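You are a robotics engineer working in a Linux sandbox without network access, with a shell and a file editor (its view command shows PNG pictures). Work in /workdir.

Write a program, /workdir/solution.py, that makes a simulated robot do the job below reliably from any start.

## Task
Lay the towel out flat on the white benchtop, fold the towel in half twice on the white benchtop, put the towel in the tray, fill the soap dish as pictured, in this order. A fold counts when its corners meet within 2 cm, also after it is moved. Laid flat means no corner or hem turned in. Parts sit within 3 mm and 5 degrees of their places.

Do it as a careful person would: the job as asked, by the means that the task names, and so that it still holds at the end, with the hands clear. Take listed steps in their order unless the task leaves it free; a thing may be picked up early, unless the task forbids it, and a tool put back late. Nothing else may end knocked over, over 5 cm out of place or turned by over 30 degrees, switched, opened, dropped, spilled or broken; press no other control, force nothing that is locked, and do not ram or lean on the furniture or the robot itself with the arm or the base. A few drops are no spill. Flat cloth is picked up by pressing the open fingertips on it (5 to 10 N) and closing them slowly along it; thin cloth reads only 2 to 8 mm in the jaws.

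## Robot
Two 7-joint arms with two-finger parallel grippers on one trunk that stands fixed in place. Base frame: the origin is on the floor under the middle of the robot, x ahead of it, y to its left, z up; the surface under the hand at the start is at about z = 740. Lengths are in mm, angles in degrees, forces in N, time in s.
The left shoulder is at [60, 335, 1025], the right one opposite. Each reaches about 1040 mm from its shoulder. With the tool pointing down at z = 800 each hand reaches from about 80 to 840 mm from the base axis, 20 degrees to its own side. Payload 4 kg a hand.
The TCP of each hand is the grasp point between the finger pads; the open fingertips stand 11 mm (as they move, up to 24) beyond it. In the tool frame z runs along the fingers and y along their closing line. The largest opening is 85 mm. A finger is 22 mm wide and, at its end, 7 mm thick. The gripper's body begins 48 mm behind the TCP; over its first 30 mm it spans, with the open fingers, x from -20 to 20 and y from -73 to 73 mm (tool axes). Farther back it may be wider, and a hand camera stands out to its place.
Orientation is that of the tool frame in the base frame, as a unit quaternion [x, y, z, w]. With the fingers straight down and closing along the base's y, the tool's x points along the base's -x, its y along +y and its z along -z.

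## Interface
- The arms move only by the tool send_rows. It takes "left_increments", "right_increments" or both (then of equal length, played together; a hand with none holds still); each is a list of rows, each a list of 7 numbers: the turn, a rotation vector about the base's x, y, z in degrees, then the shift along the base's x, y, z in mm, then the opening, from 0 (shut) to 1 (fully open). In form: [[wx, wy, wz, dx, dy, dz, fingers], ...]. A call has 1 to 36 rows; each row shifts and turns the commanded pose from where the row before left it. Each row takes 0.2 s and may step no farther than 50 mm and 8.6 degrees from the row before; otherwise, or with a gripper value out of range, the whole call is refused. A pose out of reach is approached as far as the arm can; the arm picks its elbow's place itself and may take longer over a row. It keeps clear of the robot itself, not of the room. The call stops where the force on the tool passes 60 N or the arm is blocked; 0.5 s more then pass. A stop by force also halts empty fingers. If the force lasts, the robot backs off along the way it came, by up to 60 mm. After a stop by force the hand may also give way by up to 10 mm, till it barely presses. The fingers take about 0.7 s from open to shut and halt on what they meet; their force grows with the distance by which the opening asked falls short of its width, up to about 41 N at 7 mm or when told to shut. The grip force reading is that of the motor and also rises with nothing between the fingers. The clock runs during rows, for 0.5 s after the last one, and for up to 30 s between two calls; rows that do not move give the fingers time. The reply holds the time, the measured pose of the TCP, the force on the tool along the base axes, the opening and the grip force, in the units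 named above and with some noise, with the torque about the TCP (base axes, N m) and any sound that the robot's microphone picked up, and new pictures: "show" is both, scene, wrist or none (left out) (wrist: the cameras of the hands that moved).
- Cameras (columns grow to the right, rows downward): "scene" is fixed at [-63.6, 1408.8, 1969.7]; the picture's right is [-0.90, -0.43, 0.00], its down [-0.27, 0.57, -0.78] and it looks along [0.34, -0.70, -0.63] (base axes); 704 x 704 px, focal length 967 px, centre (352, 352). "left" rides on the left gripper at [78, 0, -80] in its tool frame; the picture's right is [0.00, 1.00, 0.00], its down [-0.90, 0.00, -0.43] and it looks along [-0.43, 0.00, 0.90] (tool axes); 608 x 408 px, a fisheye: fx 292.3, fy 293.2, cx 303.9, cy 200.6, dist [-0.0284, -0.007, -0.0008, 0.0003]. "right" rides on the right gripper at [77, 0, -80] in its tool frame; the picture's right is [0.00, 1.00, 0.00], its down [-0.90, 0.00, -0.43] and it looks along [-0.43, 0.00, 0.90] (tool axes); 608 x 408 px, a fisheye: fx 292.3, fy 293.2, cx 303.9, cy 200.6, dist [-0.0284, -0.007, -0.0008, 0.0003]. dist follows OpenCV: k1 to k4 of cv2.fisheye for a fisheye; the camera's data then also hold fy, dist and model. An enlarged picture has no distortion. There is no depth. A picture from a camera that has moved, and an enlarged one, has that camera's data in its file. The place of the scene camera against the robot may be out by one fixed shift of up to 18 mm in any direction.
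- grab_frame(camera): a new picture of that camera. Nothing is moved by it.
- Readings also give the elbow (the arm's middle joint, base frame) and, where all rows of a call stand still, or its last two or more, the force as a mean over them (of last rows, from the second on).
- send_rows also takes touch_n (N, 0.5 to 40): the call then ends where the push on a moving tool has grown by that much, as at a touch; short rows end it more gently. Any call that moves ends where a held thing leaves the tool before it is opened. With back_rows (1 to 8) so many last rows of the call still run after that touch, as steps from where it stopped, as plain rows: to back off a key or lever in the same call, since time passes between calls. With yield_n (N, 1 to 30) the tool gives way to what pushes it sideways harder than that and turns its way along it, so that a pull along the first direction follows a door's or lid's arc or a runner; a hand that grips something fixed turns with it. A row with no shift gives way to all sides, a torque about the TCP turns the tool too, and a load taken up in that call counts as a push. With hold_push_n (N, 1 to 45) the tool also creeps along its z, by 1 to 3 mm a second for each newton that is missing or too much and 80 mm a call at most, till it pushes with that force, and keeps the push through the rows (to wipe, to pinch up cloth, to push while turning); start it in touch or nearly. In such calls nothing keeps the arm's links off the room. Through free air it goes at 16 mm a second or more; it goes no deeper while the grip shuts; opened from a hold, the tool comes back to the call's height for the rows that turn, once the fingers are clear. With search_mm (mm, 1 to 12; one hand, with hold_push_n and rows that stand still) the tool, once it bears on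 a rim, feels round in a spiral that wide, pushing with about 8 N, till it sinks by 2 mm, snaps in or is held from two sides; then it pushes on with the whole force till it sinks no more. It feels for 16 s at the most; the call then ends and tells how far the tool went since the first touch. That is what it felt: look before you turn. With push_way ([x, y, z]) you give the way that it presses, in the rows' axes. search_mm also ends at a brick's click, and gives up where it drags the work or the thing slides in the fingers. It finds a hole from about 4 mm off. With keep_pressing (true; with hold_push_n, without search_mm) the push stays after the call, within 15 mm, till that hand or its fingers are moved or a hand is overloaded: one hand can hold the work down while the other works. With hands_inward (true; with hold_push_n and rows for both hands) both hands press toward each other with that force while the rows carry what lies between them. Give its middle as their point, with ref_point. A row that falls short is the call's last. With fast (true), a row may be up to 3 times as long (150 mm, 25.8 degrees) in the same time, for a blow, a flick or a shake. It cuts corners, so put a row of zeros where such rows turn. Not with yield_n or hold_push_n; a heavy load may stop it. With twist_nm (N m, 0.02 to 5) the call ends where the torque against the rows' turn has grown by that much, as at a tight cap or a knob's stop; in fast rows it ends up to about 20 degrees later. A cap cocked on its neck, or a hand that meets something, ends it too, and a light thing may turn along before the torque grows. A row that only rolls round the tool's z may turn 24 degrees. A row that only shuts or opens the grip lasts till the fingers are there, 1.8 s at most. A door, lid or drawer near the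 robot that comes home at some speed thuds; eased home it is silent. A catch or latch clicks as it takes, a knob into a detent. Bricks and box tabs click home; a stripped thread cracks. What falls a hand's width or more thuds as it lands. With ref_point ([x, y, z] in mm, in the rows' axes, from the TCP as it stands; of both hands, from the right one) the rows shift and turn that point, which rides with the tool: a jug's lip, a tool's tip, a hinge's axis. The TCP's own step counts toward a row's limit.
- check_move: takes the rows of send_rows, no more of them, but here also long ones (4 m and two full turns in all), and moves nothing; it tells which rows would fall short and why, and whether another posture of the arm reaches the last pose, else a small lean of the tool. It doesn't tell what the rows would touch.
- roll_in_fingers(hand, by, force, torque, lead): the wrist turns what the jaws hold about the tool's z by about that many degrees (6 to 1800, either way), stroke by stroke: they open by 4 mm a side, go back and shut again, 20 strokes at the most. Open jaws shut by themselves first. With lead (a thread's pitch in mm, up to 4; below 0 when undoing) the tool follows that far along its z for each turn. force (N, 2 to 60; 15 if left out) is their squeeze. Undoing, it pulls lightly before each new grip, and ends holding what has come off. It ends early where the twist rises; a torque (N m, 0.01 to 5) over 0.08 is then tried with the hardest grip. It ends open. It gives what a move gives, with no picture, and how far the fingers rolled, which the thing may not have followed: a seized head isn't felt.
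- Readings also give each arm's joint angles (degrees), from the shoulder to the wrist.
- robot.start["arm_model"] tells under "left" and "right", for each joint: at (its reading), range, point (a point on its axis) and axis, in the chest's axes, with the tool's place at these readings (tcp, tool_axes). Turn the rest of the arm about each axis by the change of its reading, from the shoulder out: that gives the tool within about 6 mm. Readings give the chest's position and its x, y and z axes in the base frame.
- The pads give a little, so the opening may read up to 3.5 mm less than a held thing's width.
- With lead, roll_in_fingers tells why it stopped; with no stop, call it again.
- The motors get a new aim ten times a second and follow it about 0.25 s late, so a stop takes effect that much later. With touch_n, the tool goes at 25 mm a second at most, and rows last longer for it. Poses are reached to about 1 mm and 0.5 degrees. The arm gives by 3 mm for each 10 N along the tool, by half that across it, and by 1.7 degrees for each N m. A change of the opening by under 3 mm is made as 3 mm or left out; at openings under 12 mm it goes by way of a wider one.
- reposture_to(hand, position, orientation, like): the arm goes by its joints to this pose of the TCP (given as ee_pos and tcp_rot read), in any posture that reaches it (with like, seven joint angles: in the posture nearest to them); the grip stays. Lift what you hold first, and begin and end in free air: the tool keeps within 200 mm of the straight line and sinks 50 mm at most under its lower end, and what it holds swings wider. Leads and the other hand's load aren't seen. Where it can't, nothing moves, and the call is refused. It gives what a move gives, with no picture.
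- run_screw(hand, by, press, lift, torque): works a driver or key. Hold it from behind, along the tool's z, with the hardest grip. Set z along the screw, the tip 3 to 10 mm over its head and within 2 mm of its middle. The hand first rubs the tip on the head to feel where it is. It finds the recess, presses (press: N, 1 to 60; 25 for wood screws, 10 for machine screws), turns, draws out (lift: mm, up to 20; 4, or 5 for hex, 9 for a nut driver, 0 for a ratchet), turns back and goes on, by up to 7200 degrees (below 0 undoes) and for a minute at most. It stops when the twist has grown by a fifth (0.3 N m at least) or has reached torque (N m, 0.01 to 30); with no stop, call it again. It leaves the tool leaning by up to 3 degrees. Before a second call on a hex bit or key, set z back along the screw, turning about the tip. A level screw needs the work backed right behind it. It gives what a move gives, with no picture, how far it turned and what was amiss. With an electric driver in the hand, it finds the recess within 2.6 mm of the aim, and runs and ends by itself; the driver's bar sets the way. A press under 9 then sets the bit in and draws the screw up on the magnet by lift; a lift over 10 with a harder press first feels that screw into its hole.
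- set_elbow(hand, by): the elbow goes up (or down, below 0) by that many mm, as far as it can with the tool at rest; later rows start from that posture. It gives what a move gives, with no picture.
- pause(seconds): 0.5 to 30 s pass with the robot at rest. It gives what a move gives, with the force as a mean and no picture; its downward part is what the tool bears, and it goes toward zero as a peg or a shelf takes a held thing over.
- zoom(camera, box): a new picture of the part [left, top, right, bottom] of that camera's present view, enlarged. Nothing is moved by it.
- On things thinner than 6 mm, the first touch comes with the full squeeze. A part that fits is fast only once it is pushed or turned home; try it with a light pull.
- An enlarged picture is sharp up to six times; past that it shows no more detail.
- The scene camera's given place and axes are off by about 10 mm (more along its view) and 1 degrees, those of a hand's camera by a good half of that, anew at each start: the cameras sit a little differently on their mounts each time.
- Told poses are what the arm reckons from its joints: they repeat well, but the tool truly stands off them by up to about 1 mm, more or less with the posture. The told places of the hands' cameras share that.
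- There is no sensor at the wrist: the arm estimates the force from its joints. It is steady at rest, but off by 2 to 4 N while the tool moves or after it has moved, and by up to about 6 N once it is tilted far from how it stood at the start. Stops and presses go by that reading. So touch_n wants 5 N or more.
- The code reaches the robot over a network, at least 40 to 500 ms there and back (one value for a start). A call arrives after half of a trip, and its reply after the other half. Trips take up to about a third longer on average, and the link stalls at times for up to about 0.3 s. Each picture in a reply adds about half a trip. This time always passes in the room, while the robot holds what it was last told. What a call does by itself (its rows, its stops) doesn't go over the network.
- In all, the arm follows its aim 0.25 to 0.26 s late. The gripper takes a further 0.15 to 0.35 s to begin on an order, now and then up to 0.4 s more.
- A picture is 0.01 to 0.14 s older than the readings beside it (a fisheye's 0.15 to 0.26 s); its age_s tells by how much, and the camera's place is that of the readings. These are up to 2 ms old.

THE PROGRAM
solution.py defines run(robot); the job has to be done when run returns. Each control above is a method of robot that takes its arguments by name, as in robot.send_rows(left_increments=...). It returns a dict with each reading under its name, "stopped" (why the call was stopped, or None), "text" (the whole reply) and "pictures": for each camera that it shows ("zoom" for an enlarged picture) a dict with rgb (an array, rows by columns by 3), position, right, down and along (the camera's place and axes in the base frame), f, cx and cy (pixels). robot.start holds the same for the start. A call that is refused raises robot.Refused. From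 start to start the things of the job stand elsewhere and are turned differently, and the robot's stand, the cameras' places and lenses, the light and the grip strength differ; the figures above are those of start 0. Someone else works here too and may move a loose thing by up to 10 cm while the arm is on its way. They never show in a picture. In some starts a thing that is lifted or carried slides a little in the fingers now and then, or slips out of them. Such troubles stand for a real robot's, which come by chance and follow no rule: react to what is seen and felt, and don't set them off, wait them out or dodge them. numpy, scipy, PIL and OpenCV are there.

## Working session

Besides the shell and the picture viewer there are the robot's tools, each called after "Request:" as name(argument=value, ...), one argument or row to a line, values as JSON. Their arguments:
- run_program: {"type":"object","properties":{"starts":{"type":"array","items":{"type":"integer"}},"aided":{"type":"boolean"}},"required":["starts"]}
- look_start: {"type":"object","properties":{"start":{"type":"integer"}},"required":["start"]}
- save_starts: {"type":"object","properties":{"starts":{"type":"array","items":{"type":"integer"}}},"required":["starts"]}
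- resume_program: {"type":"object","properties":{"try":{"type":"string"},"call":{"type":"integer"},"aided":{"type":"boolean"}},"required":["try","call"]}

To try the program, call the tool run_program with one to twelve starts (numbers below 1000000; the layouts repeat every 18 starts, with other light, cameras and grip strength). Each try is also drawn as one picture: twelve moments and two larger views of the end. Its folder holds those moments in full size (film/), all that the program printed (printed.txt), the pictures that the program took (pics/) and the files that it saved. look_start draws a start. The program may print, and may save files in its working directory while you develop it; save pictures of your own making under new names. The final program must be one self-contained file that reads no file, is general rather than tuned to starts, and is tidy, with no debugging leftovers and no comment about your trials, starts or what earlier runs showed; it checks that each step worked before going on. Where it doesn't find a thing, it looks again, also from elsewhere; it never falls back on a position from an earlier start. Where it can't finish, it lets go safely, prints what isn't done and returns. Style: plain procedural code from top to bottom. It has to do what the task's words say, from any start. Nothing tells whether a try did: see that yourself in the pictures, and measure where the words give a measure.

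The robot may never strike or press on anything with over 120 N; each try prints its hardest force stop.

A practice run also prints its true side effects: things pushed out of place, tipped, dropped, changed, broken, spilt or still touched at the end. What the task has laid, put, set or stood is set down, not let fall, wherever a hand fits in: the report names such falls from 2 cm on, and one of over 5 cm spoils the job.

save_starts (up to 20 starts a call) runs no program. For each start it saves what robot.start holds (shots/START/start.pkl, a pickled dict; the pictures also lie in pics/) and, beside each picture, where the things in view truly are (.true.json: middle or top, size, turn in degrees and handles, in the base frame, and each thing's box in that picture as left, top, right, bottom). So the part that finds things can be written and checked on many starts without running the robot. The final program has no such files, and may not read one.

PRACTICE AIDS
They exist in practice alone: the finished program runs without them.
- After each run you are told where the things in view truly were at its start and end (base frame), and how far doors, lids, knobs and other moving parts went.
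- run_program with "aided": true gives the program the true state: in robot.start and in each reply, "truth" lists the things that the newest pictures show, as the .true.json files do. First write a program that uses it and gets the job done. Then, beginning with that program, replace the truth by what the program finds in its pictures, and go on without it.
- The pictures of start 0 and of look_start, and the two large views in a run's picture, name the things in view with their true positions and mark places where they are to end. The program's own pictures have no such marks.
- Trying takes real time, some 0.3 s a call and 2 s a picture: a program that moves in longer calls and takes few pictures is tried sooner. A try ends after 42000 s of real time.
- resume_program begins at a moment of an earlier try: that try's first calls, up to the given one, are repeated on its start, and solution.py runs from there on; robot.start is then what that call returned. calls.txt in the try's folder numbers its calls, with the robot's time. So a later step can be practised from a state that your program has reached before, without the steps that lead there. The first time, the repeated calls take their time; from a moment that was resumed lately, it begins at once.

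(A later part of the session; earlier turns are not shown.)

```bash
cd /workdir && cat src/b_motion.py src/c_parts.py
```

```text
# ---------------------------------------------------------------- moving

def pose(hand):
    return vec(*S['reply'][hand + '_ee_pos']), Rotation.from_quat(S['reply'][hand + '_tcp_rot'])


def width_of(hand):
    return S['reply'][hand + '_width']


def finger_reach(width):
    """How far the fingertips stand beyond the TCP at this opening."""
    return np.sqrt(57.15 ** 2 - (width / 2 - 5.2) ** 2) - 32.5


def tip_of(hand):
    """Place of the fingertips, with their height over the bench."""
    position, turn = pose(hand)
    return position + turn.apply([0, 0, finger_reach(width_of(hand))]) - [0, 0, BENCH]


def middle_yaw(hand, place):
    """The yaw in the middle of the last joint's range. The fingers close along yaw + 90."""
    return heading(np.asarray(place)[:2] - SHOULDER[hand][:2]) - 10 * SIDE[hand] + 180


def yaw_of(hand):
    position, turn = pose(hand)
    middle = middle_yaw(hand, position)
    return middle + wrap(heading(turn.apply([0, 1, 0])) - 90 - middle)


def yaw_to_close(hand, place, way, later_turn=0.0):
    """Of the two yaws that close the fingers along a way, the one that leaves room for a later turn."""
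    middle = middle_yaw(hand, place) - later_turn / 2
    return middle + wrap(heading(way) - 90 - middle, 180)


def reach_margin(hand, position, fingers):
    """By how much the wrist is neither too near the shoulder nor too far from it."""
    arm = length(position - 310 * fingers - SHOULDER[hand])
    return min(arm - 256, 715 - arm)


def within_reach(hand, position, fingers):
    """Whether the arm, elbow up, reaches this TCP position with the fingers pointing this way."""
    if reach_margin(hand, position, fingers) < 0:
        return False
    arm = position - 310 * fingers - SHOULDER[hand]
    bend = np.arccos(np.clip((length(arm) ** 2 + 314 ** 2 - 420 ** 2) / (2 * 314 * length(arm)), -1, 1))
    rise = np.arcsin(unit(arm)[2]) - bend
    return vec(*(unit(arm[:2]) * np.cos(rise)), np.sin(rise)) @ fingers > np.cos(np.radians(111))


def hand_pose(hand, tip, yaw, lean=(0.0, 0.0), width=0.0, level=False):
    """TCP pose that puts the lowest fingertip at tip, with the wrist leaning the way of lean by its length.

    The wrist leans further toward the shoulder, or away from it, where the arm would not reach.
    With level, it leans only so that both fingertips stay equally high.
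    """
    tip = vec(*tip) + [0, 0, BENCH]
    middle = middle_yaw(hand, tip)
    yaw = np.clip(yaw, middle - 145, middle + 145)
    homeward, extra = unit((SHOULDER[hand] - tip)[:2]), 0
    for _ in range(76):
        tilt = homeward * extra + lean
        if level:
            tilt = along(yaw) * (tilt @ along(yaw))
        turn = (Rotation.from_rotvec([-tilt[1], tilt[0], 0], degrees=True)
                * Rotation.from_euler('yz', [180, yaw], degrees=True))
        axes = turn.as_matrix()
        position = tip - axes[:, 2] * finger_reach(width) + [0, 0, 11 * abs(axes[2, 0]) + 7 * abs(axes[2, 1])]
        if within_reach(hand, position, axes[:, 2]):
            break
        extra += 1 if length(position - 310 * axes[:, 2] - SHOULDER[hand]) > 256 else -1
    return position, turn


def lean_at(hand, place, other=None):
    """Leans that keep the hand off what stands at the back of the bench, and off the other hand."""
    back = np.interp(place[0] - S['edge'], (210, 300), (0, 20))
    aside = 0 if other is None else np.interp(abs(other[1] - place[1]), (60, 260), (27, 0))
    return vec(-back, SIDE[hand] * aside)


def move(paths, step=45.0, rows=1, rest=0, **options):
    """Drive each hand through its list of (position, turn, opening); None keeps what was."""
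    now = {hand: (*pose(hand), S['asked'][hand]) for hand in paths}
    plan = {hand: [] for hand in paths}
    for goals in zip(*paths.values()):
        legs = {}
        for hand, goal in zip(paths, goals):
            old = now[hand]
            new = now[hand] = tuple(o if g is None else g for g, o in zip(goal, old))
            legs[hand] = ((new[1] * old[1].inv()).as_rotvec(degrees=True), new[0] - old[0], old[2], new[2])
        count = max(rows, *(int(np.ceil(max(length(w) / 8.3, length(d) / step))) for w, d, _, _ in legs.values()))
        for hand, (w, d, first, last) in legs.items():
            plan[hand] += [[*w / count, *d / count, (first + (last - first) * (i + 1) / count) / 85]
                           for i in range(count)]
    for hand in paths:
        S['asked'][hand] = now[hand][2]
        plan[hand] = np.array(plan[hand] + [[0] * 6 + [now[hand][2] / 85]] * rest, float).tolist()
    for first in range(0, len(plan[hand]), 36):
        S['reply'] = S['robot'].send_rows(**{h + '_increments': plan[h][first:first + 36] for h in paths}, **options)
        if S['reply']['stopped']:
            break
    if options:
        return bool(S['reply']['stopped'])
    for hand in paths:
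        if length(pose(hand)[0] - now[hand][0]) > 20:
            raise Mishap(f"the {hand} hand did not get there: {S['reply']['stopped'] or 'out of reach'}")
    return False


def shift(hands, by, **options):
    return move({hand: [(pose(hand)[0] + by, None, None)] for hand in hands}, **options)


def grip(hands, width, **options):
    return move({hand: [(None, None, width)] for hand in hands}, **options)


def fly(goals, clear=110.0):
    """Take hands over everything on the bench to their goals (tip, yaw, lean, width, level)."""
    paths = {}
    for hand, (tip, yaw, lean, width, level) in goals.items():
        start, first_yaw = tip_of(hand), yaw_of(hand)
        up = vec(*start[:2], max(start[2], clear))
        over = vec(*tip[:2], max(tip[2], clear))
        halfway = (up + over) / 2
        paths[hand] = [(pose(hand)[0] + up - start, None, None),
                       (*hand_pose(hand, halfway, (first_yaw + yaw) / 2, lean_at(hand, halfway)), width),
                       (*hand_pose(hand, over, yaw, lean, width, level), width),
                       (*hand_pose(hand, tip, yaw, lean, width, level), width)]
    move(paths)


def parked(hand):
    return vec(330, 580 * SIDE[hand], 340), 180, vec(0, 0), 85, False


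def posture_for(hand, position, turn):
    """Joint angles for a pose with the elbow up and the last joint near the middle of its range."""
    model = S['robot'].start['arm_model'][hand]
    bearing = heading(position - SHOULDER[hand])
    joints = vec(-SIDE[hand] * bearing, 40, -20, 70, 10, 70, SIDE[hand] * bearing)
    for _ in range(60):
        spin, offset, axes, points = np.eye(3), vec(*S['robot'].start['chest position']), [], []
        for axis, point, angle in zip(model['axis'], model['point'], joints - model['at']):
            axes.append(spin @ axis)
            points.append(spin @ point + offset)
            own = Rotation.from_rotvec(unit(axis) * angle, degrees=True).as_matrix()
            spin, offset = spin @ own, offset + spin @ (point - own @ point)
        tcp = spin @ model['tcp'] + offset
        twist = turn * Rotation.from_matrix(spin @ np.array(model['tool_axes']).T).inv()
        jacobian = np.array([np.r_[np.cross(a, tcp - p), 300 * a] for a, p in zip(axes, points)]).T
        jacobian[:, 2] = 0
        change = np.degrees(np.linalg.solve(jacobian.T @ jacobian + 100 * np.eye(7),
                                            jacobian.T @ np.r_[position - tcp, 300 * twist.as_rotvec()]))
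        joints += change / max(1, np.abs(change).max() / 15)
    return joints


def take_posture(hand, goal):
    position, turn = hand_pose(hand, *goal)
    try:
        S['reply'] = S['robot'].reposture_to(hand=hand, position=position.tolist(), orientation=turn.as_quat().tolist(),
                                             like=posture_for(hand, position, turn).tolist())
    except S['robot'].Refused:
        fly({hand: goal})


def unwind(hand):
    """Park an empty hand and bring its arm back to the usual posture."""
    try:
        fly({hand: parked(hand)})
    except Mishap:
        shift([hand], vec(0, 100 * SIDE[hand], max(0, 120 - tip_of(hand)[2])), touch_n=25)
    if tip_of(hand)[2] > 100:
        take_posture(hand, parked(hand))


def travel(goals, clear=110.0):
    """Fly empty hands to their goals. An arm that has wound itself up is first unwound."""
    for hand in goals:
        joints = np.abs(S['reply'][hand + '_joint angles'])
        if joints[0] > 125 or joints[2] > 70 or joints[4] > 100:
            unwind(hand)
    fly(goals, clear)


# ---------------------------------------------------------------- looking

def photo(box=None, hand='right'):
    """A picture from a hand's camera: the whole view, or a box of it enlarged."""
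    if box is None:
        picture = S['robot'].grab_frame(camera=hand)['pictures'][hand]
    else:
        picture = S['robot'].zoom(camera=hand, box=[int(v) for v in box])['pictures']['zoom']
    return dict(picture, position=vec(*picture['position']), tool=pose(hand)[1], hand=hand)


def close_up(whole, place, height, radius):
    """An enlarged picture of what lies round a place."""
    point = vec(*place, BENCH + height)
    half = int(np.clip(radius * whole['f'] / length(point - whole['position']), 36, 150))
    middle = np.clip(project(whole, point), half, np.array(whole['rgb'].shape[1::-1]) - half).astype(int)
    return photo(np.r_[middle - half, middle + half])


def look_down(place, height, hand='right'):
    """Hold a camera high over a place; gives the whole view and its middle enlarged."""
    travel({hand: (vec(place[0] - 50, place[1], height), 180, vec(-13, 0), 85, False)})
    return photo(None, hand), photo([152, 0, 456, 304], hand)


def survey():
    """Find the bench's front and right edges, the towel and the tray."""
    for x, y in ((490, -80), (430, -40), (540, -130)):
        travel({'right': (vec(x, y, 480), 180, vec(-18, 0), 85, False)})
        picture, low = photo(), vec(150, -700)
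        learn_white(picture, (450, -400), (750, 400))
        view = plan_view(picture, low, (950, 700), 0, 2.0)
        towel = biggest_outline(cloth_mask(view), low, 2.0)
        if towel is None:
            continue
        row, column = ((towel.min(0) - low) / 2).astype(int)
        front = first_line(view[:, 150:550], row, 0.72)
        right = front and first_line(view[front + 10:front + 160].swapaxes(0, 1).copy(), column - 80, 0.95)
        tray = right and find_tray(picture, (low[0] + 2 * front, towel[:, 1].mean()), (1000, 700))
        if tray:
            S['edge'], S['right end'] = low + (2 * front, 2 * right)
            S['tray'], S['towel'] = tray, towel
            return
    raise GiveUp('the bench, the towel and the tray were not all found')


def find_parts():
    """Where the soap dish's loose parts lie, seen from high up. Those not seen are looked for from elsewhere."""
    low, high = vec(S['edge'] + 20, S['right end'] + 20), vec(S['edge'] + 520, S['right end'] + 640)
    wanted, found = [name for name in PARTS if name not in S['fitted']], {}

    def search(picture, names):
        places, total = dict(found), 0.0
        for name in names:
            place, fit = spot_part(picture, name, low, high, 1.0, taken=places.values())
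            if fit > 0.45:
                places[name], total = place, total + fit
        return total, places

    for dx, dy in ((200, 250), (150, 150), (260, 380), (330, 200)):
        picture = look_down((S['edge'] + dx, S['right end'] + dy), 400)[1]
        for names in (('soap', 'grid', 'loofah'), ('dish', 'lid')):
            names = [name for name in names if name in wanted and name not in found]
            found = max((search(picture, order) for order in (names, names[::-1])), key=lambda result: result[0])[1]
        if len(found) == len(wanted):
            S['parts'] = found
            return
    raise GiveUp('not found: ' + ', '.join(name for name in wanted if name not in found))


def calibrate():
    """Work out how the right camera sits on its hand, by looking at the soap from five sides."""
    for _ in range(3):
        soap, pictures = S['parts']['soap'], []
        x = min(soap[0] - 50, S['edge'] + 150)
        for tip, yaw, lean in (((x, soap[1] + 230, 340), 180, -13), ((x, soap[1] - 200, 340), 180, -13),
                               ((*soap, 120), 270, 0), ((*soap, 120), 180, 0), ((*soap, 120), 90, 0)):
            travel({'right': (vec(*tip), yaw, vec(lean, 0), 85, False)})
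            pictures.append(close_up(photo(), soap, 8, 70))
        for _ in range(2):
            places = [spot_part(picture, 'soap', soap - 30, soap + 30, 0.7)[0] for picture in pictures]
            sights = [(picture, project(picture, vec(*fit_rim(picture, 'soap', place)[0], BENCH + 8)))
                      for picture, place in zip(pictures, places)]
            S['mount']['right'], miss = fit_mount(sights, soap)
        if miss < 0.8:
            return
        S['mount']['right'] = np.zeros(6)
        find_parts()
    raise GiveUp('the camera could not be calibrated')


# ---------------------------------------------------------------- the soap dish's parts

def tray_outline():
    middle, bearing = S['tray']
    u = along(bearing)
    return np.float32([middle + 138 * a * u + 113 * b * across(u) for a, b in ((1, 1), (1, -1), (-1, -1), (-1, 1))])


def room_at(place, without):
    """Distance from a place to the nearest other part, or to the towel."""
    gaps = [length(place - other) - PARTS[name]['radius'] for name, other in S['parts'].items() if name != without]
    return min(gaps + [-cv2.pointPolygonTest(S['towel'], tuple(map(float, place)), True)])


def best_grip(name, places):
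    """The yaw and turn that reach all these places and leave the fingers and the camera most room."""
    def merit(yaw, turn):
        fingers = turn.apply([0, 0, 1])
        if not all(within_reach('right', vec(*place, BENCH + z), fingers) for place in places for z in (30, 120)):
            return -1000
        out = PARTS[name]['grip'] / 2 + 14
        room = min(room_at(place + sign * out * along(yaw + 90), name) for place in places for sign in (1, -1))
        camera = max(place[0] - 100 * along(yaw)[0] for place in places) - S['edge']
        return min(room, 28) - 0.2 * max(0, camera - 380) - 57 * length(fingers[:2]) - abs(yaw - 180) / 100

    return max(((yaw, hand_pose('right', (*place, height), yaw, level=True)[1]) for yaw in range(75, 286, 15)
                for place in places for height in (0, 110)), key=lambda choice: merit(*choice))


def hover_camera(place, yaw, height, width):
    """Hold the right camera straight over a place and take the whole view."""
    travel({'right': (vec(*(place + 78 * along(yaw)), height), yaw, vec(0, 0), width, False)}, clear=95)
    return photo()


def measure(whole, name, guess, lift=0.0, within=35):
    """The exact middle of a part that should lie near guess, or None."""
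    picture = close_up(whole, guess, PARTS[name]['rim'] + lift, 80)
    place, fit = spot_part(picture, name, guess - within, guess + within, 0.7, lift)
    if fit < (0.15 if name == 'loofah' else 0.3):
        return None
    place, share = fit_rim(picture, name, place, lift)
    return place if share > 0.5 else None


def pick_part(name, goal):
    """Grip a part by its top, with a yaw that also suits the goal. Gives that yaw."""
    part = PARTS[name]
    yaw, turn = best_grip(name, [S['parts'][name], goal])
    wide = min(part['grip'] + 16, 85)
    place = measure(hover_camera(S['parts'][name], yaw, 110, wide), name, S['parts'][name])
    if place is None:
        raise Mishap(f'the {name} is not where it was')
    S['parts'][name] = place
    fingers = turn.apply([0, 0, finger_reach(part['grip'])])
    position = vec(*place, BENCH + part['hold']) - fingers
    move({'right': [(position + [0, 0, 95], turn, wide), (position + [0, 0, 56 - part['hold']], turn, wide)]})
    if move({'right': [(position, turn, wide)]}, step=5, touch_n=10):
        raise Mishap(f'the fingers met something beside the {name}')
    grip(['right'], part['grip'] - part['squeeze'], rest=2)
    S['held'], S['foot'] = name, vec(*place, BENCH) - pose('right')[0]
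    check_part()
    return yaw


def check_part():
    """A part keeps the jaws wider than asked for as long as it is between them."""
    if S['reply']['stopped']:
        grip(['right'], S['asked']['right'], rows=2, rest=3, touch_n=30)
    if width_of('right') < S['asked']['right'] + 1.0:
        name, S['held'] = S['held'], None
        raise Mishap(f'the {name} is not in the fingers')


def foot_of_part():
    """Where the middle of the held part's foot is, with its height over the bench."""
    return pose('right')[0] + S['foot'] - [0, 0, BENCH]


def clearance(name, start, goal):
    """How high a part must be lifted to pass what lies between two places."""
    path = np.linspace(start, goal, 40)
    heights = [PARTS[other]['height'] + 12 for other, place in S['parts'].items() if other != name
               and np.linalg.norm(path - place, axis=1).min() < PARTS[name]['radius'] + PARTS[other]['radius'] + 16]
    on_towel = max(cv2.pointPolygonTest(S['towel'], tuple(map(float, p)), True) for p in path[8:]) > -45
    return max(heights + [85 if on_towel else 14])


def carry_part(goal, lift):
    """Take the held part's foot over a place, at this height above the bench."""
    foot = foot_of_part()
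    top = max(foot[2], lift)
    path = (vec(*foot[:2], top), vec(*goal, top), vec(*goal, lift))
    try:
        move({'right': [(pose('right')[0] + point - foot, None, None) for point in path]}, step=25)
    finally:
        check_part()


def find_in_hand():
    """See where the held part really sits in the fingers; it may have slid or been lost."""
    foot = foot_of_part()
    place = measure(photo(), S['held'], foot[:2], foot[2], 12)
    if place is None:
        raise Mishap(f"the {S['held']} is not seen in the fingers")
    S['foot'][:2] += place - foot[:2]


def let_go_of_part():
    S['held'] = None
    grip(['right'], min(85, width_of('right') + 14), rows=2, rest=2)
    shift(['right'], vec(0, 0, max(0, 100 - tip_of('right')[2])), step=30)


def put_part_down(goal, lift):
    """Carry the held part to a place on the bench, lower it until it stands, and let go."""
    carry_part(goal, lift)
    for _ in range(2):
        if foot_of_part()[2] > 3:
            shift(['right'], vec(0, 0, -foot_of_part()[2]), step=5, touch_n=8)
    if foot_of_part()[2] > 20:
        check_part()
        raise Mishap(f"something lies where the {S['held']} was to go")
    S['parts'][S['held']] = goal
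    let_go_of_part()


def move_part(name, goal):
    pick_part(name, goal)
    put_part_down(goal, clearance(name, S['parts'][name], goal))


def empty_hand():
    """After a mishap: a part that is still held is set down where there is room."""
    for tries in range(3):
        with suppress(Mishap):
            if S['held']:
                put_part_down(free_place(S['held'], S['right end'] + 450, foot_of_part()[:2] - 70 * tries), 90)
            else:
                let_go_of_part()
            return


def free_place(name, leftmost, near):
    """A roomy place on the bench for a part, no further left than leftmost."""
    places = [vec(x, y) for x in np.arange(S['edge'] + 45, S['edge'] + 311, 8)
              for y in np.arange(S['right end'] + 42, max(leftmost, S['right end'] + 43), 8)
              if length((x, y) - SHOULDER['right'][:2]) < 675
              and (name == 'dish' or length((x, y) - S['dish home']) > 60)]
    places = sorted(places, key=lambda p: min(room_at(p, name), 65) - 0.01 * length(p - near) - 0.03 * p[1])
    return max(places[::-1][:200], key=lambda p: min(room_at(p, name), 65) - 0.1 * clearance(name, near, p))


def put_dish_back():
    home = S['dish home']
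    for _ in range(5):
        find_parts()
        goal = max((home + r * along(a) for r in (0, 15, 30) for a in range(0, 360, 30)),
                   key=lambda p: min(room_at(p, 'dish'), 55))
        if length(S['parts']['dish'] - home) < 40 or room_at(goal, 'dish') < 42:
            return
        try:
            move_part('dish', goal)
        except Mishap:
            empty_hand()


def make_room():
    """Move parts that lie where the towel is to be spread to the right end of the bench."""
    limit = min(S['left end'] - 555, folding_place()[1] - 305)
    limits = {name: limit - 35 * (name == 'dish') for name in PARTS}
    for _ in range(12):
        inside = [name for name, place in S['parts'].items()
                  if place[1] > limits[name] + 8 and place[0] < S['edge'] + 410]
        if not inside:
            return
        name = 'dish' if 'dish' in inside else min(inside, key=lambda n: S['parts'][n][1])
        try:
            move_part(name, free_place(name, limits[name], S['parts'][name]))
            if len(inside) == 1:
                find_parts()
        except Mishap:
            empty_hand()
            find_parts()
    raise GiveUp('no room could be made for the towel')


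def insert_part(name):
    """Carry a part to the dish, lower it into the mouth and let go."""
    part, dish = PARTS[name], S['parts']['dish']
    yaw = pick_part(name, dish)
    rim = PARTS['dish']['rim']
    carry_part(dish + 78 * along(yaw), rim + 30)
    dish = measure(photo(), 'dish', dish)
    if dish is None:
        raise Mishap('the dish is not where it was')
    S['parts']['dish'] = dish
    find_in_hand()
    position = vec(*dish, BENCH + rim) - S['foot']
    move({'right': [(position + [0, 0, 25], None, None), (position + [0, 0, 5], None, None)]}, step=25)
    move({'right': [(position + [0, 0, 3], None, None)]})
    shift(['right'], vec(0, 0, -part['enters'] - 6), step=2, touch_n=7)
    entered = position[2] - pose('right')[0][2]
    if not part['enters'] - 2.5 < entered < part['enters'] + 2.5:
        raise Mishap(f'the {name} did not go into the dish')
    if name == 'lid':
        shift(['right'], vec(0, 0, 0), rows=5, hold_push_n=12)
    else:
        shift(['right'], vec(0, 0, 1.5))
    let_go_of_part()


def sits_in_dish(name):
    """Whether the part is seen in its seat: by its rim round the dish's middle, and the grid by its slats."""
    dish = S['parts']['dish']
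    picture = close_up(hover_camera(dish, 180, 130, 85), dish, 50, 70)
    dish, fit = spot_part(picture, 'lid' if name == 'lid' else 'dish', dish - 12, dish + 12, 0.7,
                          PARTS['lid']['seat'] * (name == 'lid'))
    if name == 'lid':
        return fit > 0.42 and length(dish - S['parts']['dish']) < 8
    patch = np.nan_to_num(plan_view(picture, dish - 16, dish + 16, 17, 0.5))
    slats = np.median(np.abs(cv2.GaussianBlur(patch[..., 2], (0, 0), 2) - cv2.GaussianBlur(patch[..., 2], (0, 0), 6.3)))
    if name == 'grid':
        return fit > 0.2 and slats > 0.024 and np.median(patch[..., 1]) > 0.025
    return slats < 0.024 and spot_part(picture, name, dish - 8, dish + 8, 0.7, PARTS[name]['seat'])[1] > 0.42


def fit_part(name):
    for _ in range(6):
        try:
            insert_part(name)
        except Mishap:
            empty_hand()
        if sits_in_dish(name):
            S['fitted'].append(name)
            del S['parts'][name]
            return
        find_parts()
    raise GiveUp(f'the {name} could not be put in')
```

```bash
cd /workdir && head -c 29000 src/d_towel.py
```

```text
# ---------------------------------------------------------------- the towel

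def work_middle():
    return vec(S['edge'] + 170, S['left end'] - 255)


def see_towel(place=None, hand='right'):
    """The towel's outline, its tips and its bounding rectangle."""
    clear_view(hand)
    place = work_middle() if place is None else place
    low, high = vec(S['edge'] - 40, place[1] - 440), vec(S['edge'] + 520, place[1] + 520)
    for height in (320, 450):
        pictures = look_down(place, height, hand)
        whole, near = (plan_view(picture, low, high, 4, 1.0) for picture in pictures)
        view = np.where(np.isnan(near), whole, near)
        outline = biggest_outline(cloth_mask(cv2.GaussianBlur(view, (0, 0), 1.0)), low, 1.0)
        if outline is not None and cv2.contourArea(outline) > 8000:
            edges = np.hypot(*slopes(view, 1.2))
            S['towel'], S['picture'], S['view'] = outline, pictures[0], (view, low)
            return dict(fit_rectangle(outline), outline=outline, corners=find_corners(outline, edges[..., 2], low),
                        edges=edges.max(-1), light=np.nan_to_num(view[..., 2]), low=low)
    raise GiveUp('the towel is not to be seen')


def holds_cloth(hand):
    return S['asked'][hand] == 0 and width_of(hand) > 0.9


def check_holds(hands):
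    for hand in hands:
        if not holds_cloth(hand):
            raise Mishap(f'the {hand} hand does not hold the towel')


def pinch(spots, height, leans=None):
    """Press open fingertips on the cloth and close them. A spot is (place, yaw, opening, slide while closing)."""
    other = {hand: next((spots[h][0] for h in spots if h != hand), None) for hand in spots}
    level = leans is None
    leans = leans or {hand: lean_at(hand, spots[hand][0], other[hand]) for hand in spots}
    goals = {hand: (vec(*place, height), yaw, leans[hand], width, level)
             for hand, (place, yaw, width, _) in spots.items()}
    apart = {hand: (tip + vec(0, 70 * SIDE[hand] * (len(spots) - 1), 60), *rest) for hand, (tip, *rest) in goals.items()}
    if len(spots) == 2 and length(other['left'] - other['right']) < 170:
        travel(apart, clear=90)
        move({hand: [(*hand_pose(hand, *goal), None)] for hand, goal in goals.items()}, step=30)
    else:
        travel(goals, clear=90)
    for hand in spots:
        for _ in range(3):
            shift([hand], vec(0, 0, -4 - tip_of(hand)[2]), step=5, touch_n=6)
            if tip_of(hand)[2] < 22:
                break
    shut = {hand: [(pose(hand)[0] + vec(*spots[hand][3], 0), None, 0)] for hand in spots}
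    if move(shut, rows=7, rest=2, hold_push_n=12, push_way=DOWN):
        grip(spots, 0, rows=2, rest=2)
    check_holds(spots)


def corner_spot(hand, corner, way, later_turn=0.0, deeper=0.0):
    """How to pinch a corner with the fingers closing along the hem that runs the given way."""
    hem = max(corner['legs'], key=lambda leg: leg @ way)
    inward = across(hem) * np.sign(across(hem) @ corner['inward'])
    width = PINCH + deeper
    place = corner['point'] + hem * (6 + width / 2) + inward * (INSET + deeper / 2)
    return place, yaw_to_close(hand, place, hem, later_turn), width, hem * (width / 2 - 3)


def carry(stations, step=45.0, **options):
    """Take held cloth through stations, each a dict of hand: (tip, yaw)."""
    paths = {hand: [] for hand in stations[0]}
    for station in stations:
        for hand, (tip, yaw) in station.items():
            other = next((station[h][0] for h in station if h != hand), None)
            paths[hand].append((*hand_pose(hand, tip, yaw, lean_at(hand, tip, other)), None))
    stopped = move(paths, step, **options)
    check_holds(paths)
    return stopped


def release(hands, outward=0):
    """Open and rise. With outward, the hands part as they open, which smooths out what they had gathered."""
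    slide = PINCH / 2 * outward
    move({hand: [(pose(hand)[0] + [0, SIDE[hand] * slide, 0], None, PINCH + 4)] for hand in hands},
         rows=5, rest=1)
    shift(hands, vec(0, 0, 50), step=20)


def clear_view(looking):
    """The hand that is not looking goes out of the way, unless it holds the towel."""
    for hand in HANDS:
        if hand != looking and not holds_cloth(hand) and length(tip_of(hand) - parked(hand)[0]) > 50:
            travel({hand: parked(hand)})


def laying_curve(hang, drag, last):
    """The path that keeps hanging cloth taut as it lands: how far the grip is from its goal, and how high."""
    curve = [(hang + drag, hang + 5)]
    for share in (0.03, 0.1, 0.2, 0.35, 0.5, 0.7):
        pull, hanging = 0.8 * share * hang, (1 - share) * hang
        ahead = share * hang + pull * np.arcsinh(hanging / pull)
        height = np.hypot(hanging, pull) - pull
        curve.append((hang - ahead + drag * height / hang, max(height, last + 8)))
    return curve + [(0, last)]


def draw_flat(holds, way, hang, drag, last=7.0):
    """Lower hanging cloth while drawing it along way. A hold is a hand's last place and its yaw."""
    def station(back, height):
        return {hand: (vec(*(place - way * back), height), yaw) for hand, (place, yaw) in holds.items()}

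    carry([station(hang + drag + 15, hang + 55), station(hang + drag + 15, hang + 30)], 35)
    carry([station(*point) for point in laying_curve(hang, drag, last)], 30)


def farthest_tip(towel, place):
    return max(towel['corners'], key=lambda corner: length(corner['point'] - place) + 25 * corner['sure'])


def draw_out(corner, misses):
    """Hang the towel from the left hand and draw it out, so that its lowest corner lies bare. The hand holds on."""
    travel({'right': parked('right')})
    sideways = across(corner['point'] - SHOULDER['left'][:2])
    hem = max(corner['legs'], key=lambda leg: abs(leg @ sideways))
    pinch({'left': corner_spot('left', corner, hem, deeper=min(8 * misses, 24))}, 65)
    start, yaw, middle = tip_of('left'), yaw_of('left'), work_middle()
    carry([{'left': (start + [0, 0, 60], yaw)}, {'left': (vec(*(start[:2] + middle) / 2, 260), yaw)},
           {'left': (vec(*middle, 500), 150)}])
    draw_flat({'left': (vec(middle[0], S['left end'] + 130), 150)}, vec(0, 1), DIAGONAL - 30, 85, last=42)


def lay_by_two(hang, way, widest, top):
    """Hang the towel from both hands, pull it taut between them, and draw it out along way."""
    left, right = tip_of('left')[:2], tip_of('right')[:2]
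    start, bearing = (left + right) / 2, heading(left - right)
    turn = wrap(90 - bearing)
    yaws = {hand: yaw_of(hand) for hand in HANDS}
    slack = min(length(left - right), widest - 40) - 15

    def holds(middle, share, apart):
        return {hand: (middle + SIDE[hand] * apart / 2 * along(bearing + turn * share), yaws[hand] + turn * share)
                for hand in HANDS}

    def station(middle, height, share):
        return {hand: (vec(*place, height), yaw) for hand, (place, yaw) in holds(middle, share, slack).items()}

    carry([station(start, 60, 0), station((start + work_middle()) / 2, top / 2, 0)]
          + [station(work_middle(), top, share) for share in np.linspace(0, 1, 2 + int(abs(turn) / 30))])
    taut = shift(['right'], vec(0, slack - widest, 0), step=5, touch_n=6)
    span = length(tip_of('left') - tip_of('right')) - (14 if taut else 0)
    end = vec(S['edge'] + (300 if way[0] > 0 else 317 - hang), work_middle()[1])
    draw_flat(holds(end, 1, span), way, hang, 100 if way[0] > 0 else 35)
    return span


def spread(corners, places):
    """Pinch these ends of a long hem (the left hand may hold its end already) and lay the towel out from it."""
    hem = unit(places['left'] - places['right'])
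    turn = wrap(90 - heading(hem))
    surest = max(corners.values(), key=lambda corner: corner['sure'])
    way = vec(np.sign(across(hem) @ surest['inward']), 0)
    top = SHORT + 40 if len(corners) == 2 and min(c['sure'] for c in corners.values()) > 0.3 else 440
    pinch({hand: corner_spot(hand, corner, -SIDE[hand] * hem, turn) for hand, corner in corners.items()}, 25)
    lay_by_two(SHORT - INSET, way, LONG - 45, top)
    S['drawn'], S['let go'] = way[0], tip_of('left')[:2]
    release(HANDS, 1)


def untangle(towel, misses):
    """Find a corner, then the one opposite, then one next to them, and lay the towel out by a long hem."""
    tips = [corner for corner in towel['corners'] if within_grasp(corner)]
    near = [corner for corner in tips if length(corner['point'] - SHOULDER['left'][:2]) < 830] or tips
    tail = max(near, key=lambda corner: corner['sure'] + 0.0005 * corner['point'][1]
               - 0.4 * (length(corner['point'] - S['let go']) < 80))
    for _ in range(3):
        if holds_cloth('left'):
            release(['left'])
        draw_out(tail, misses)
        held = tip_of('left')[:2]
        tail = farthest_tip(see_towel(), held)
        if length(tail['point'] - held) > 385:
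            break
    pinch({'right': corner_spot('right', tail, unit(held - tail['point']))}, 25)
    lay_by_two(240, vec(-1, 0), DIAGONAL - 48, 380)
    held, other = tip_of('left')[:2], tip_of('right')[:2]
    release(['right'])
    towel = see_towel()
    tips = [corner for corner in towel['corners'] if corner['sure'] > 0.25 and corner['point'][0] > held[0] + 110]

    def hem_end(corner):
        return max((held, other), key=lambda end: length(end - corner['point']))

    apex = max(tips, key=lambda c: edge_share(towel, c['point'], hem_end(c)) + 0.2 * c['sure'], default=None)
    if apex and hem_end(apex) is held:
        spread({'right': apex}, {'left': held, 'right': apex['point']})
        return
    S['let go'] = held
    release(['left'])
    if apex:
        tail = min(towel['corners'], key=lambda corner: length(corner['point'] - other + (0, 30)) - 130 * corner['sure'])
        spread({'left': apex, 'right': tail}, {'left': apex['point'], 'right': tail['point']})


def four_corners(towel):
    """The tips nearest to the corners of the bounding rectangle, in turn round it, starting along a long side."""
    u, v = towel['way'] * towel['size'][1] / 2, across(towel['way']) * towel['size'][0] / 2
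    return [min(towel['corners'], key=lambda corner: length(corner['point'] - towel['middle'] - place))
            for place in (u + v, v - u, -u - v, u - v)]


def is_flat(towel):
    corners = four_corners(towel)
    sides = [length(a['point'] - b['point']) for a, b in zip(corners, corners[1:] + corners[:1])]
    return (cv2.contourArea(towel['outline']) > 0.935 * SHORT * LONG and all(c['square'] for c in corners)
            and all(0.92 * full < side < full + 8 for side, full in zip(sides, (LONG, SHORT) * 2)))


def within_grasp(corner):
    """Whether a corner lies on the bare bench, clear of the tray."""
    point = corner['point']
    return (S['edge'] + 2 < point[0] < S['edge'] + 370
            and cv2.pointPolygonTest(tray_outline(), tuple(map(float, point)), True) < -12)


def best_hem(towel):
    """The two bare corners that most surely end a long hem, by hand, or None. Not the hem held last, if it can be helped."""
    corners = [corner for corner in towel['corners'] if within_grasp(corner)]
    hems = []
    for a in corners:
        for b in corners:
            hem = a['point'] - b['point']
            straight = min(max(leg @ unit(hem) * sign for leg in c['legs']) for c, sign in ((a, -1), (b, 1)))
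            if hem[1] > 0 and straight > 0.93 and LONG - 45 < length(hem) < LONG + 6:
                fresh = (a['inward'][0] + b['inward'][0]) * S['drawn'] > 0
                bare = min(edge_share(towel, a['point'], b['point']), edge_share(towel, b['point'], a['point']))
                hems.append((min(a['sure'], b['sure']) * bare ** 3 * (2.5 if fresh else 1), {'left': a, 'right': b}))
    merit, hem = max(hems, key=lambda hem: hem[0], default=(0, None))
    return hem if merit > 0.2 and cv2.contourArea(towel['outline']) > 0.65 * SHORT * LONG else None


def fetch_towel(towel):
    """Lift the towel by its middle, well away from the tray's walls, and lay it down in the working place."""
    def room(point):
        inside, wall = (cv2.pointPolygonTest(line, tuple(point), True) for line in (towel['outline'], tray_outline()))
        return min(inside, abs(wall) - 25, point[0] - S['edge'] - 20)

    place = max((towel['middle'] + (dx, dy) for dx in range(-150, 151, 10) for dy in range(-150, 151, 10)), key=room)
    travel({'right': parked('right')})
    pinch({'left': (place, 180, 60, vec(0, 0))}, 65)
    carry([{'left': (vec(*spot, height), 180)} for spot, height in ((place, 240), (work_middle() + (0, 100), 400))], 30)
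    draw_flat({'left': (work_middle() - (0, 80), 180)}, vec(0, -1), 300, 0, last=25)
    release(['left'])


def put_towel_down():
    """After a mishap: whichever hands still hold the towel lay it on the bench and let go."""
    holding = [hand for hand in ('right', 'left') if holds_cloth(hand)]
    for hand in ('right', 'left'):
        if hand not in holding:
            grip([hand], 50, rows=2)
            unwind(hand)
    if holding:
        middle = np.mean([tip_of(hand) for hand in holding], axis=0)
        if middle[2] > 30 or middle[1] > S['left end']:
            shift(holding, vec(0, 0, max(0, 120 - middle[2])), step=30, touch_n=25)
            shift(holding, vec(*(work_middle() - middle[:2]), 0), step=30, touch_n=25)
            shift(holding, vec(0, 0, 30 - min(tip_of(hand)[2] for hand in holding)), step=30, touch_n=25)
        with suppress(Mishap):
            release(holding)
    for hand in holding:
        unwind(hand)


# ---------------------------------------------------------------- folding

def drop_hem(hands, way, opening):
    """Let a pinched hem unroll along way: the hind fingers stay where they are while the jaws open."""
    move({hand: [(pose(hand)[0] + vec(*way * (opening - width_of(hand)) / 2, 3), None, opening)] for hand in hands},
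         rows=6, rest=1)
    shift(hands, vec(*way * 6, 55), step=12)


def turn_over(starts, goals, way, yaws, depth, leans=None):
    """Pinch a hem so deep with both hands, and turn it over along way until the hands are at their goals.

    With leans the hem is a double one: the right hand's hind finger then scoops both layers from the bench.
    """
    scoop = {hand: 7 * (leans is not None and hand == 'right') for hand in HANDS}
    widths = {hand: depth - 4 + scoop[hand] for hand in HANDS}
    pinch({hand: (starts[hand] + way * (depth - width / 2), yaws[hand], width, way * (width / 2 - 4))
           for hand, width in widths.items()}, 20, leans and {hand: leans[hand] - way * scoop[hand] for hand in HANDS})
    starts = {hand: tip_of(hand)[:2] for hand in HANDS}
    top = 0.45 * length(goals['left'] - starts['left']) + 10

    def station(hand, share, height):
        lean = leans[hand] + way * LEAD[hand] * share if leans else vec(0, 0)
        place = starts[hand] + (goals[hand] - starts[hand]) * share
        return (*hand_pose(hand, vec(*place, height), yaws[hand], lean, level=not leans), None)

    for arc, step in ((((0.04, 40), (0.25, 0.8 * top), (0.5, top)), 25), (((0.75, 0.7 * top), (0.95, 38), (1, 18)), 20)):
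        move({hand: [station(hand, *point) for point in arc] for hand in HANDS}, step)
        check_holds(HANDS)


def lies_square(towel):
    """Whether the flat towel lies with its long hems along the bench's front, and with room round them."""
    depths = [corner['point'][0] - S['edge'] for corner in four_corners(towel)]
    return abs(towel['way'][0]) < 0.26 and 0 < min(depths) and max(depths) < 350


def fold_lengthwise(towel):
    """Turn the near hem over onto the far one."""
    corners = sorted((corner['point'] for corner in four_corners(towel)), key=lambda point: point[0])
    near, far = (sorted(pair, key=lambda point: point[1]) for pair in (corners[:2], corners[2:]))
    hem, far_hem = unit(near[1] - near[0]), unit(far[1] - far[0])
    way = -across(far_hem)
    half, far_half = length(near[1] - near[0]) / 2 - 18, max(length(far[1] - far[0]), LONG - 8) / 2 - 20
    starts = {hand: np.mean(near, 0) + hem * SIDE[hand] * half for hand in HANDS}
    goals = {hand: np.mean(far, 0) + far_hem * (SIDE[hand] * far_half - SHEAR) - way * SHORT_OF['first'][hand]
             for hand in HANDS}
    turn_over(starts, goals, way, {hand: yaw_to_close(hand, starts[hand], way) for hand in HANDS}, 40)
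    grip(HANDS, 34, rows=5, rest=1)
    move({hand: [(pose(hand)[0] - pose(hand)[1].apply([0, 0, 60]), None, None)] for hand in HANDS}, 12)
    move({hand: [(pose(hand)[0] + vec(-40, 40 * SIDE[hand], 50), None, None)] for hand in HANDS})


def folding_room(middle, leans):
    """By how much both arms, leaning so, reach a strip that lies here, and the left wrist clears the right shoulder."""
    margins = []
    for hand in HANDS:
        for y, lead in ((175, 0), (-190, LEAD[hand])):
            fingers = Rotation.from_rotvec([lead, leans[hand], 0], degrees=True).apply(DOWN)
            position = vec(*(middle + (-53 * SIDE[hand], y)), BENCH + 10) - 25 * fingers
            margins.append(reach_margin(hand, position, fingers))
            if hand == 'left':
                margins.append(length((position - 310 * fingers - SHOULDER['right'])[:2]) - 215)
    return min(margins)


def folding_leans(middle):
    """How far each wrist leans away from the robot for the second fold. They lean apart to make room for each other."""
    choices = [{'right': far, 'left': far - apart} for apart in (34, 26) for far in (6, 10, 3, 0, -3, 14, 18)]
    return max(choices, key=lambda leans: min(folding_room(middle, leans), 12))


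def folding_place():
    """Where the strip is to lie: near the front edge and the tray, as far as both arms have room there."""
    def merit(place):
        leans = folding_leans(place)
        return min(folding_room(place, leans), 12) - abs(leans['right'] - 6) / 4 - abs(leans['left'] + 28) / 4

    return max((vec(S['edge'] + 92 + dx, S['left end'] - 220 - dy) for dy in range(0, 100, 10) for dx in range(0, 79, 13)),
               key=merit)


def press_on(spots):
    """Set open fingertips on the folded towel. A spot is (place, yaw, opening)."""
    travel({hand: (vec(*place, 40), yaw, lean_at(hand, place), width, True)
            for hand, (place, yaw, width) in spots.items()}, clear=75)
    for hand in spots:
        if not shift([hand], vec(0, 0, -44), step=5, touch_n=6):
            raise Mishap(f'the {hand} hand feels nothing under it')


def slide_towel(places, goals, way, turn=0.0):
    """Press on the towel at places, with the fingers open along way, and slide it over the bench."""
    press_on({hand: (place, yaw_to_close(hand, place, way), 70) for hand, place in places.items()})
    spin = Rotation.from_euler('z', turn, degrees=True)
    move({hand: [(pose(hand)[0] + vec(*(goals[hand] - places[hand]), 0), spin * pose(hand)[1], None)] for hand in places},
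         step=12, hold_push_n=5, push_way=DOWN)
    with suppress(Mishap):  # Cloth that bulged between the fingers may stop the call as it falls back.
        shift(places, vec(0, 0, 80), step=20)


def slide_strip(towel):
    way = towel['way'] * np.sign(towel['way'][1])
    slide_towel({hand: towel['middle'] + SIDE[hand] * way * 140 for hand in HANDS},
                {hand: folding_place() + (0, SIDE[hand] * 140) for hand in HANDS}, way, 90 - heading(way))


def line_end(towel, start, way):
    """Where a line from a point on the towel leaves its outline."""
    points = start + np.arange(0, 420.0)[:, None] * way
    return ([start] + [p for p in points if cv2.pointPolygonTest(towel['outline'], tuple(map(float, p)), False) > 0])[-1]


def fold_across(towel):
    """Turn the strip's left end over onto its right end. The right hand is at the loose hems, the left at the crease."""
    way = -towel['way'] * np.sign(towel['way'][1])

    def end(hand, lengthwise):
        outward = -SIDE[hand] * across(way)
        return line_end(towel, line_end(towel, towel['middle'] + lengthwise * 165, outward) - outward * 22, lengthwise)

    leans = folding_leans(towel['middle'])
    S['loose'] = unit(way + across(way))
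    turn_over({hand: end(hand, -way) for hand in HANDS},
              {hand: end(hand, way) - way * SHORT_OF['second'][hand] for hand in HANDS}, way,
              {hand: 270 + heading(way) for hand in HANDS}, 48, {hand: across(way) * leans[hand] for hand in HANDS})
    drop_hem(HANDS, way, 52)
    move({hand: [(pose(hand)[0] + vec(*(-60 * way - 20 * SIDE[hand] * across(way)), 30), None, None)] for hand in HANDS})


# ---------------------------------------------------------------- the tray

def loading_place():
    """Where the twice folded towel is to lie for the left hand to take it."""
    return vec(S['edge'] + 100, S['left end'] - 130)


def corner_toward(towel, way):
    """The corner of the folded towel that lies this way from its middle, and the ways of its long and short side there."""
    u, v = (side * np.sign(side @ way) for side in (towel['way'], across(towel['way'])))
    return towel['middle'] + u * towel['size'][1] / 2 + v * towel['size'][0] / 2, u, v


def corners_meet(towel, way):
    return corner_spread(towel, *corner_toward(towel, way)) < MEET


def ends_meet(towel):
    """Look straight down on each end of the strip: whether the two corners there meet."""
    return all(corners_meet(see_towel(corner_toward(towel, way)[0]), way) for way in (vec(1, 1), vec(1, -1)))


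def see_tray():
    """Look at the tray, and at the towel in or beside it."""
    towel = see_towel(S['tray'][0] - (60, 180))
    S['tray'] = find_tray(S['picture'], S['tray'][0] - 300, S['tray'][0] + 300) or S['tray']
    return towel


def scoop_stack(hind, outward, yaw, lean):
    """One finger holds the folded towel down at hind; the other slides over the bench and curls up all four hems."""
    def station(width):
        slant = min(20, np.degrees(np.arcsin(13 / (width + 7))))
        turn = hand_pose('left', vec(*hind, 0), yaw, lean + outward * slant)[1]
        axes = turn.as_matrix()
        drop = (width / 2 + 7) * abs(axes[2, 1]) + 11 * abs(axes[2, 0])
        return vec(*(hind + outward * width / 2), BENCH + drop) - axes[:, 2] * finger_reach(width), turn

    travel({'right': parked('right')})
    travel({'left': (vec(*(hind + outward * 34), 50), yaw, lean + outward * 10, 68, False)}, clear=75)
    position, turn = station(68)
    move({'left': [(position + [0, 0, 22], turn, None)]}, 15)
    shift(['left'], vec(0, 0, -27), step=5, touch_n=6)
    sunk = vec(0, 0, pose('left')[0][2] - position[2])
    path = [(place + sunk, turn, width) for width in np.linspace(68, 0, 15)[1:] for place, turn in [station(max(width, 14))]]
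    if move({'left': path}, rest=2, hold_push_n=12, push_way=DOWN):
        grip(['left'], 0, rows=3, rest=2)
    check_holds(['left'])


def layer_left_behind(corner, lengthwise, crosswise):
    """Whether cloth still lies where the lifted corner lay."""
    picture = photo(None, 'left')
    learn_white(picture, corner + 70 * lengthwise - 45, corner + 70 * lengthwise + 45)
    patch = [[vec(*(corner - a * lengthwise - b * crosswise), BENCH + 3) for a in range(10, 36)] for b in range(10, 40)]
    return cloth_mask(sample(picture, patch)).mean() > 0.3


def put_in_tray(towel):
    """Take the towel by the middle of its open hems and draw it into the tray. Tells whether it was taken there."""
    corner, way, crosswise = corner_toward(towel, S['loose'])
    see_tray()
    middle, bearing = S['tray']
    turn = wrap(bearing - heading(way))
    hind = corner - 64 * way - 68 * crosswise
    yaw = yaw_to_close('left', hind, way, turn)
    scoop_stack(hind, way, yaw, -crosswise * np.interp(length(hind - SHOULDER['left'][:2]), (570, 660), (0, 18)))
    place = tip_of('left')[:2]

    def station(place, height, share=0.0):
        return (*hand_pose('left', vec(*place, height), yaw + turn * share, -8 * share * along(bearing)), None)

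    move({'left': [station(place, 30), station(place - way * 35, 90)]}, 15)
    if layer_left_behind(corner, way, crosswise):
        move({'left': [station(place - way * 5, 50), station(place + way * 10, 24)]}, 15)
        drop_hem(['left'], way, 72)
        return False
    S['towel at'] = 'tray'
    u, v = (along(heading(side) + turn) for side in (way, crosswise))
    end = middle + 35 * u + 10 * v
    start = end - u * 150
    move({'left': [station(place - way * 80, 150), station(place - way * 100, 225),
                   station((place - way * 100 + start) / 2, 230, 0.5), station(start, 225, 1)]}, 25)
    check_holds(['left'])
    move({'left': [station(end - u * back, height + 12, 1) for back, height in laying_curve(142, 8, 19)]}, 20)
    check_holds(['left'])
    drop_hem(['left'], u, 72)
    S['loose'] = unit(u + v)
    return True


def is_neat(towel, shortest, longest, stagger):
    """Whether the towel is a well filled rectangle with sides between these, with no hem further inside than stagger."""
    return (np.all(shortest < towel['size']) and np.all(towel['size'] < longest) and hem_depth(towel) < stagger
            and cv2.contourArea(towel['outline']) > 0.8 * np.prod(towel['size']))


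def is_strip(towel):
    return is_neat(towel, (144, 385), (174, 420), 31)


def is_stack(towel):
    return is_neat(towel, (140, 170), (182, 226), 34)


def lies_folded_in_tray():
    towel = see_towel(S['tray'][0] + 60 * S['loose'], 'left')
    middle, bearing = find_tray(S['picture'], S['tray'][0] - 300, S['tray'][0] + 300) or S['tray']
    reach = np.abs((towel['outline'] - middle) @ np.c_[along(bearing), across(along(bearing))]).max(0)
    return np.all(reach < (138, 113)) and is_stack(towel) and corners_meet(towel, S['loose'])


def put_towel_away():
    """Look at the towel and do the step that it is ready for. A step that went wrong leads back to laying it flat."""
    folds, misses = 0, 0
    for _ in range(ROUNDS):
        try:
            if misses:
                put_towel_down()
            towel = see_tray() if S['towel at'] == 'tray' else see_towel()
            S['towel at'] = 'bench'
            if folds == 2 and is_stack(towel):
                towel = see_towel(corner_toward(towel, S['loose'])[0])
                if not corners_meet(towel, S['loose']):
                    folds = 0
            if not any(within_grasp(corner) for corner in towel['corners']):
                folds = 0
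                fetch_towel(towel)
            elif folds == 2 and is_stack(towel) and all(within_grasp(corner) for corner in towel['corners']):
                if length(towel['middle'] - loading_place()) > 45:
                    slide_towel({'right': towel['middle']}, {'right': loading_place()}, towel['way'])
                elif put_in_tray(towel):
                    if lies_folded_in_tray():
                        return
                    folds = 0
            elif folds >= 1 and is_strip(towel):
                if abs(towel['way'][0]) > 0.15 or length(towel['middle'] - folding_place()) > 25:
                    slide_strip(towel)
                elif ends_meet(towel):
                    folds = 2
                    fold_across(towel)
                else:
                    folds = 0
            elif is_flat(towel) and lies_square(towel):
                folds = 1
                fold_lengthwise(towel)
            else:
                folds = 0
                hem = best_hem(towel)
                if hem:
                    spread(hem, {hand: corner['point'] for hand, corner in hem.items()})
                else:
                    untangle(towel, misses)
            misses = 0
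        except Mishap:
            misses += 1
    raise GiveUp('the towel is not folded and in the tray')
```

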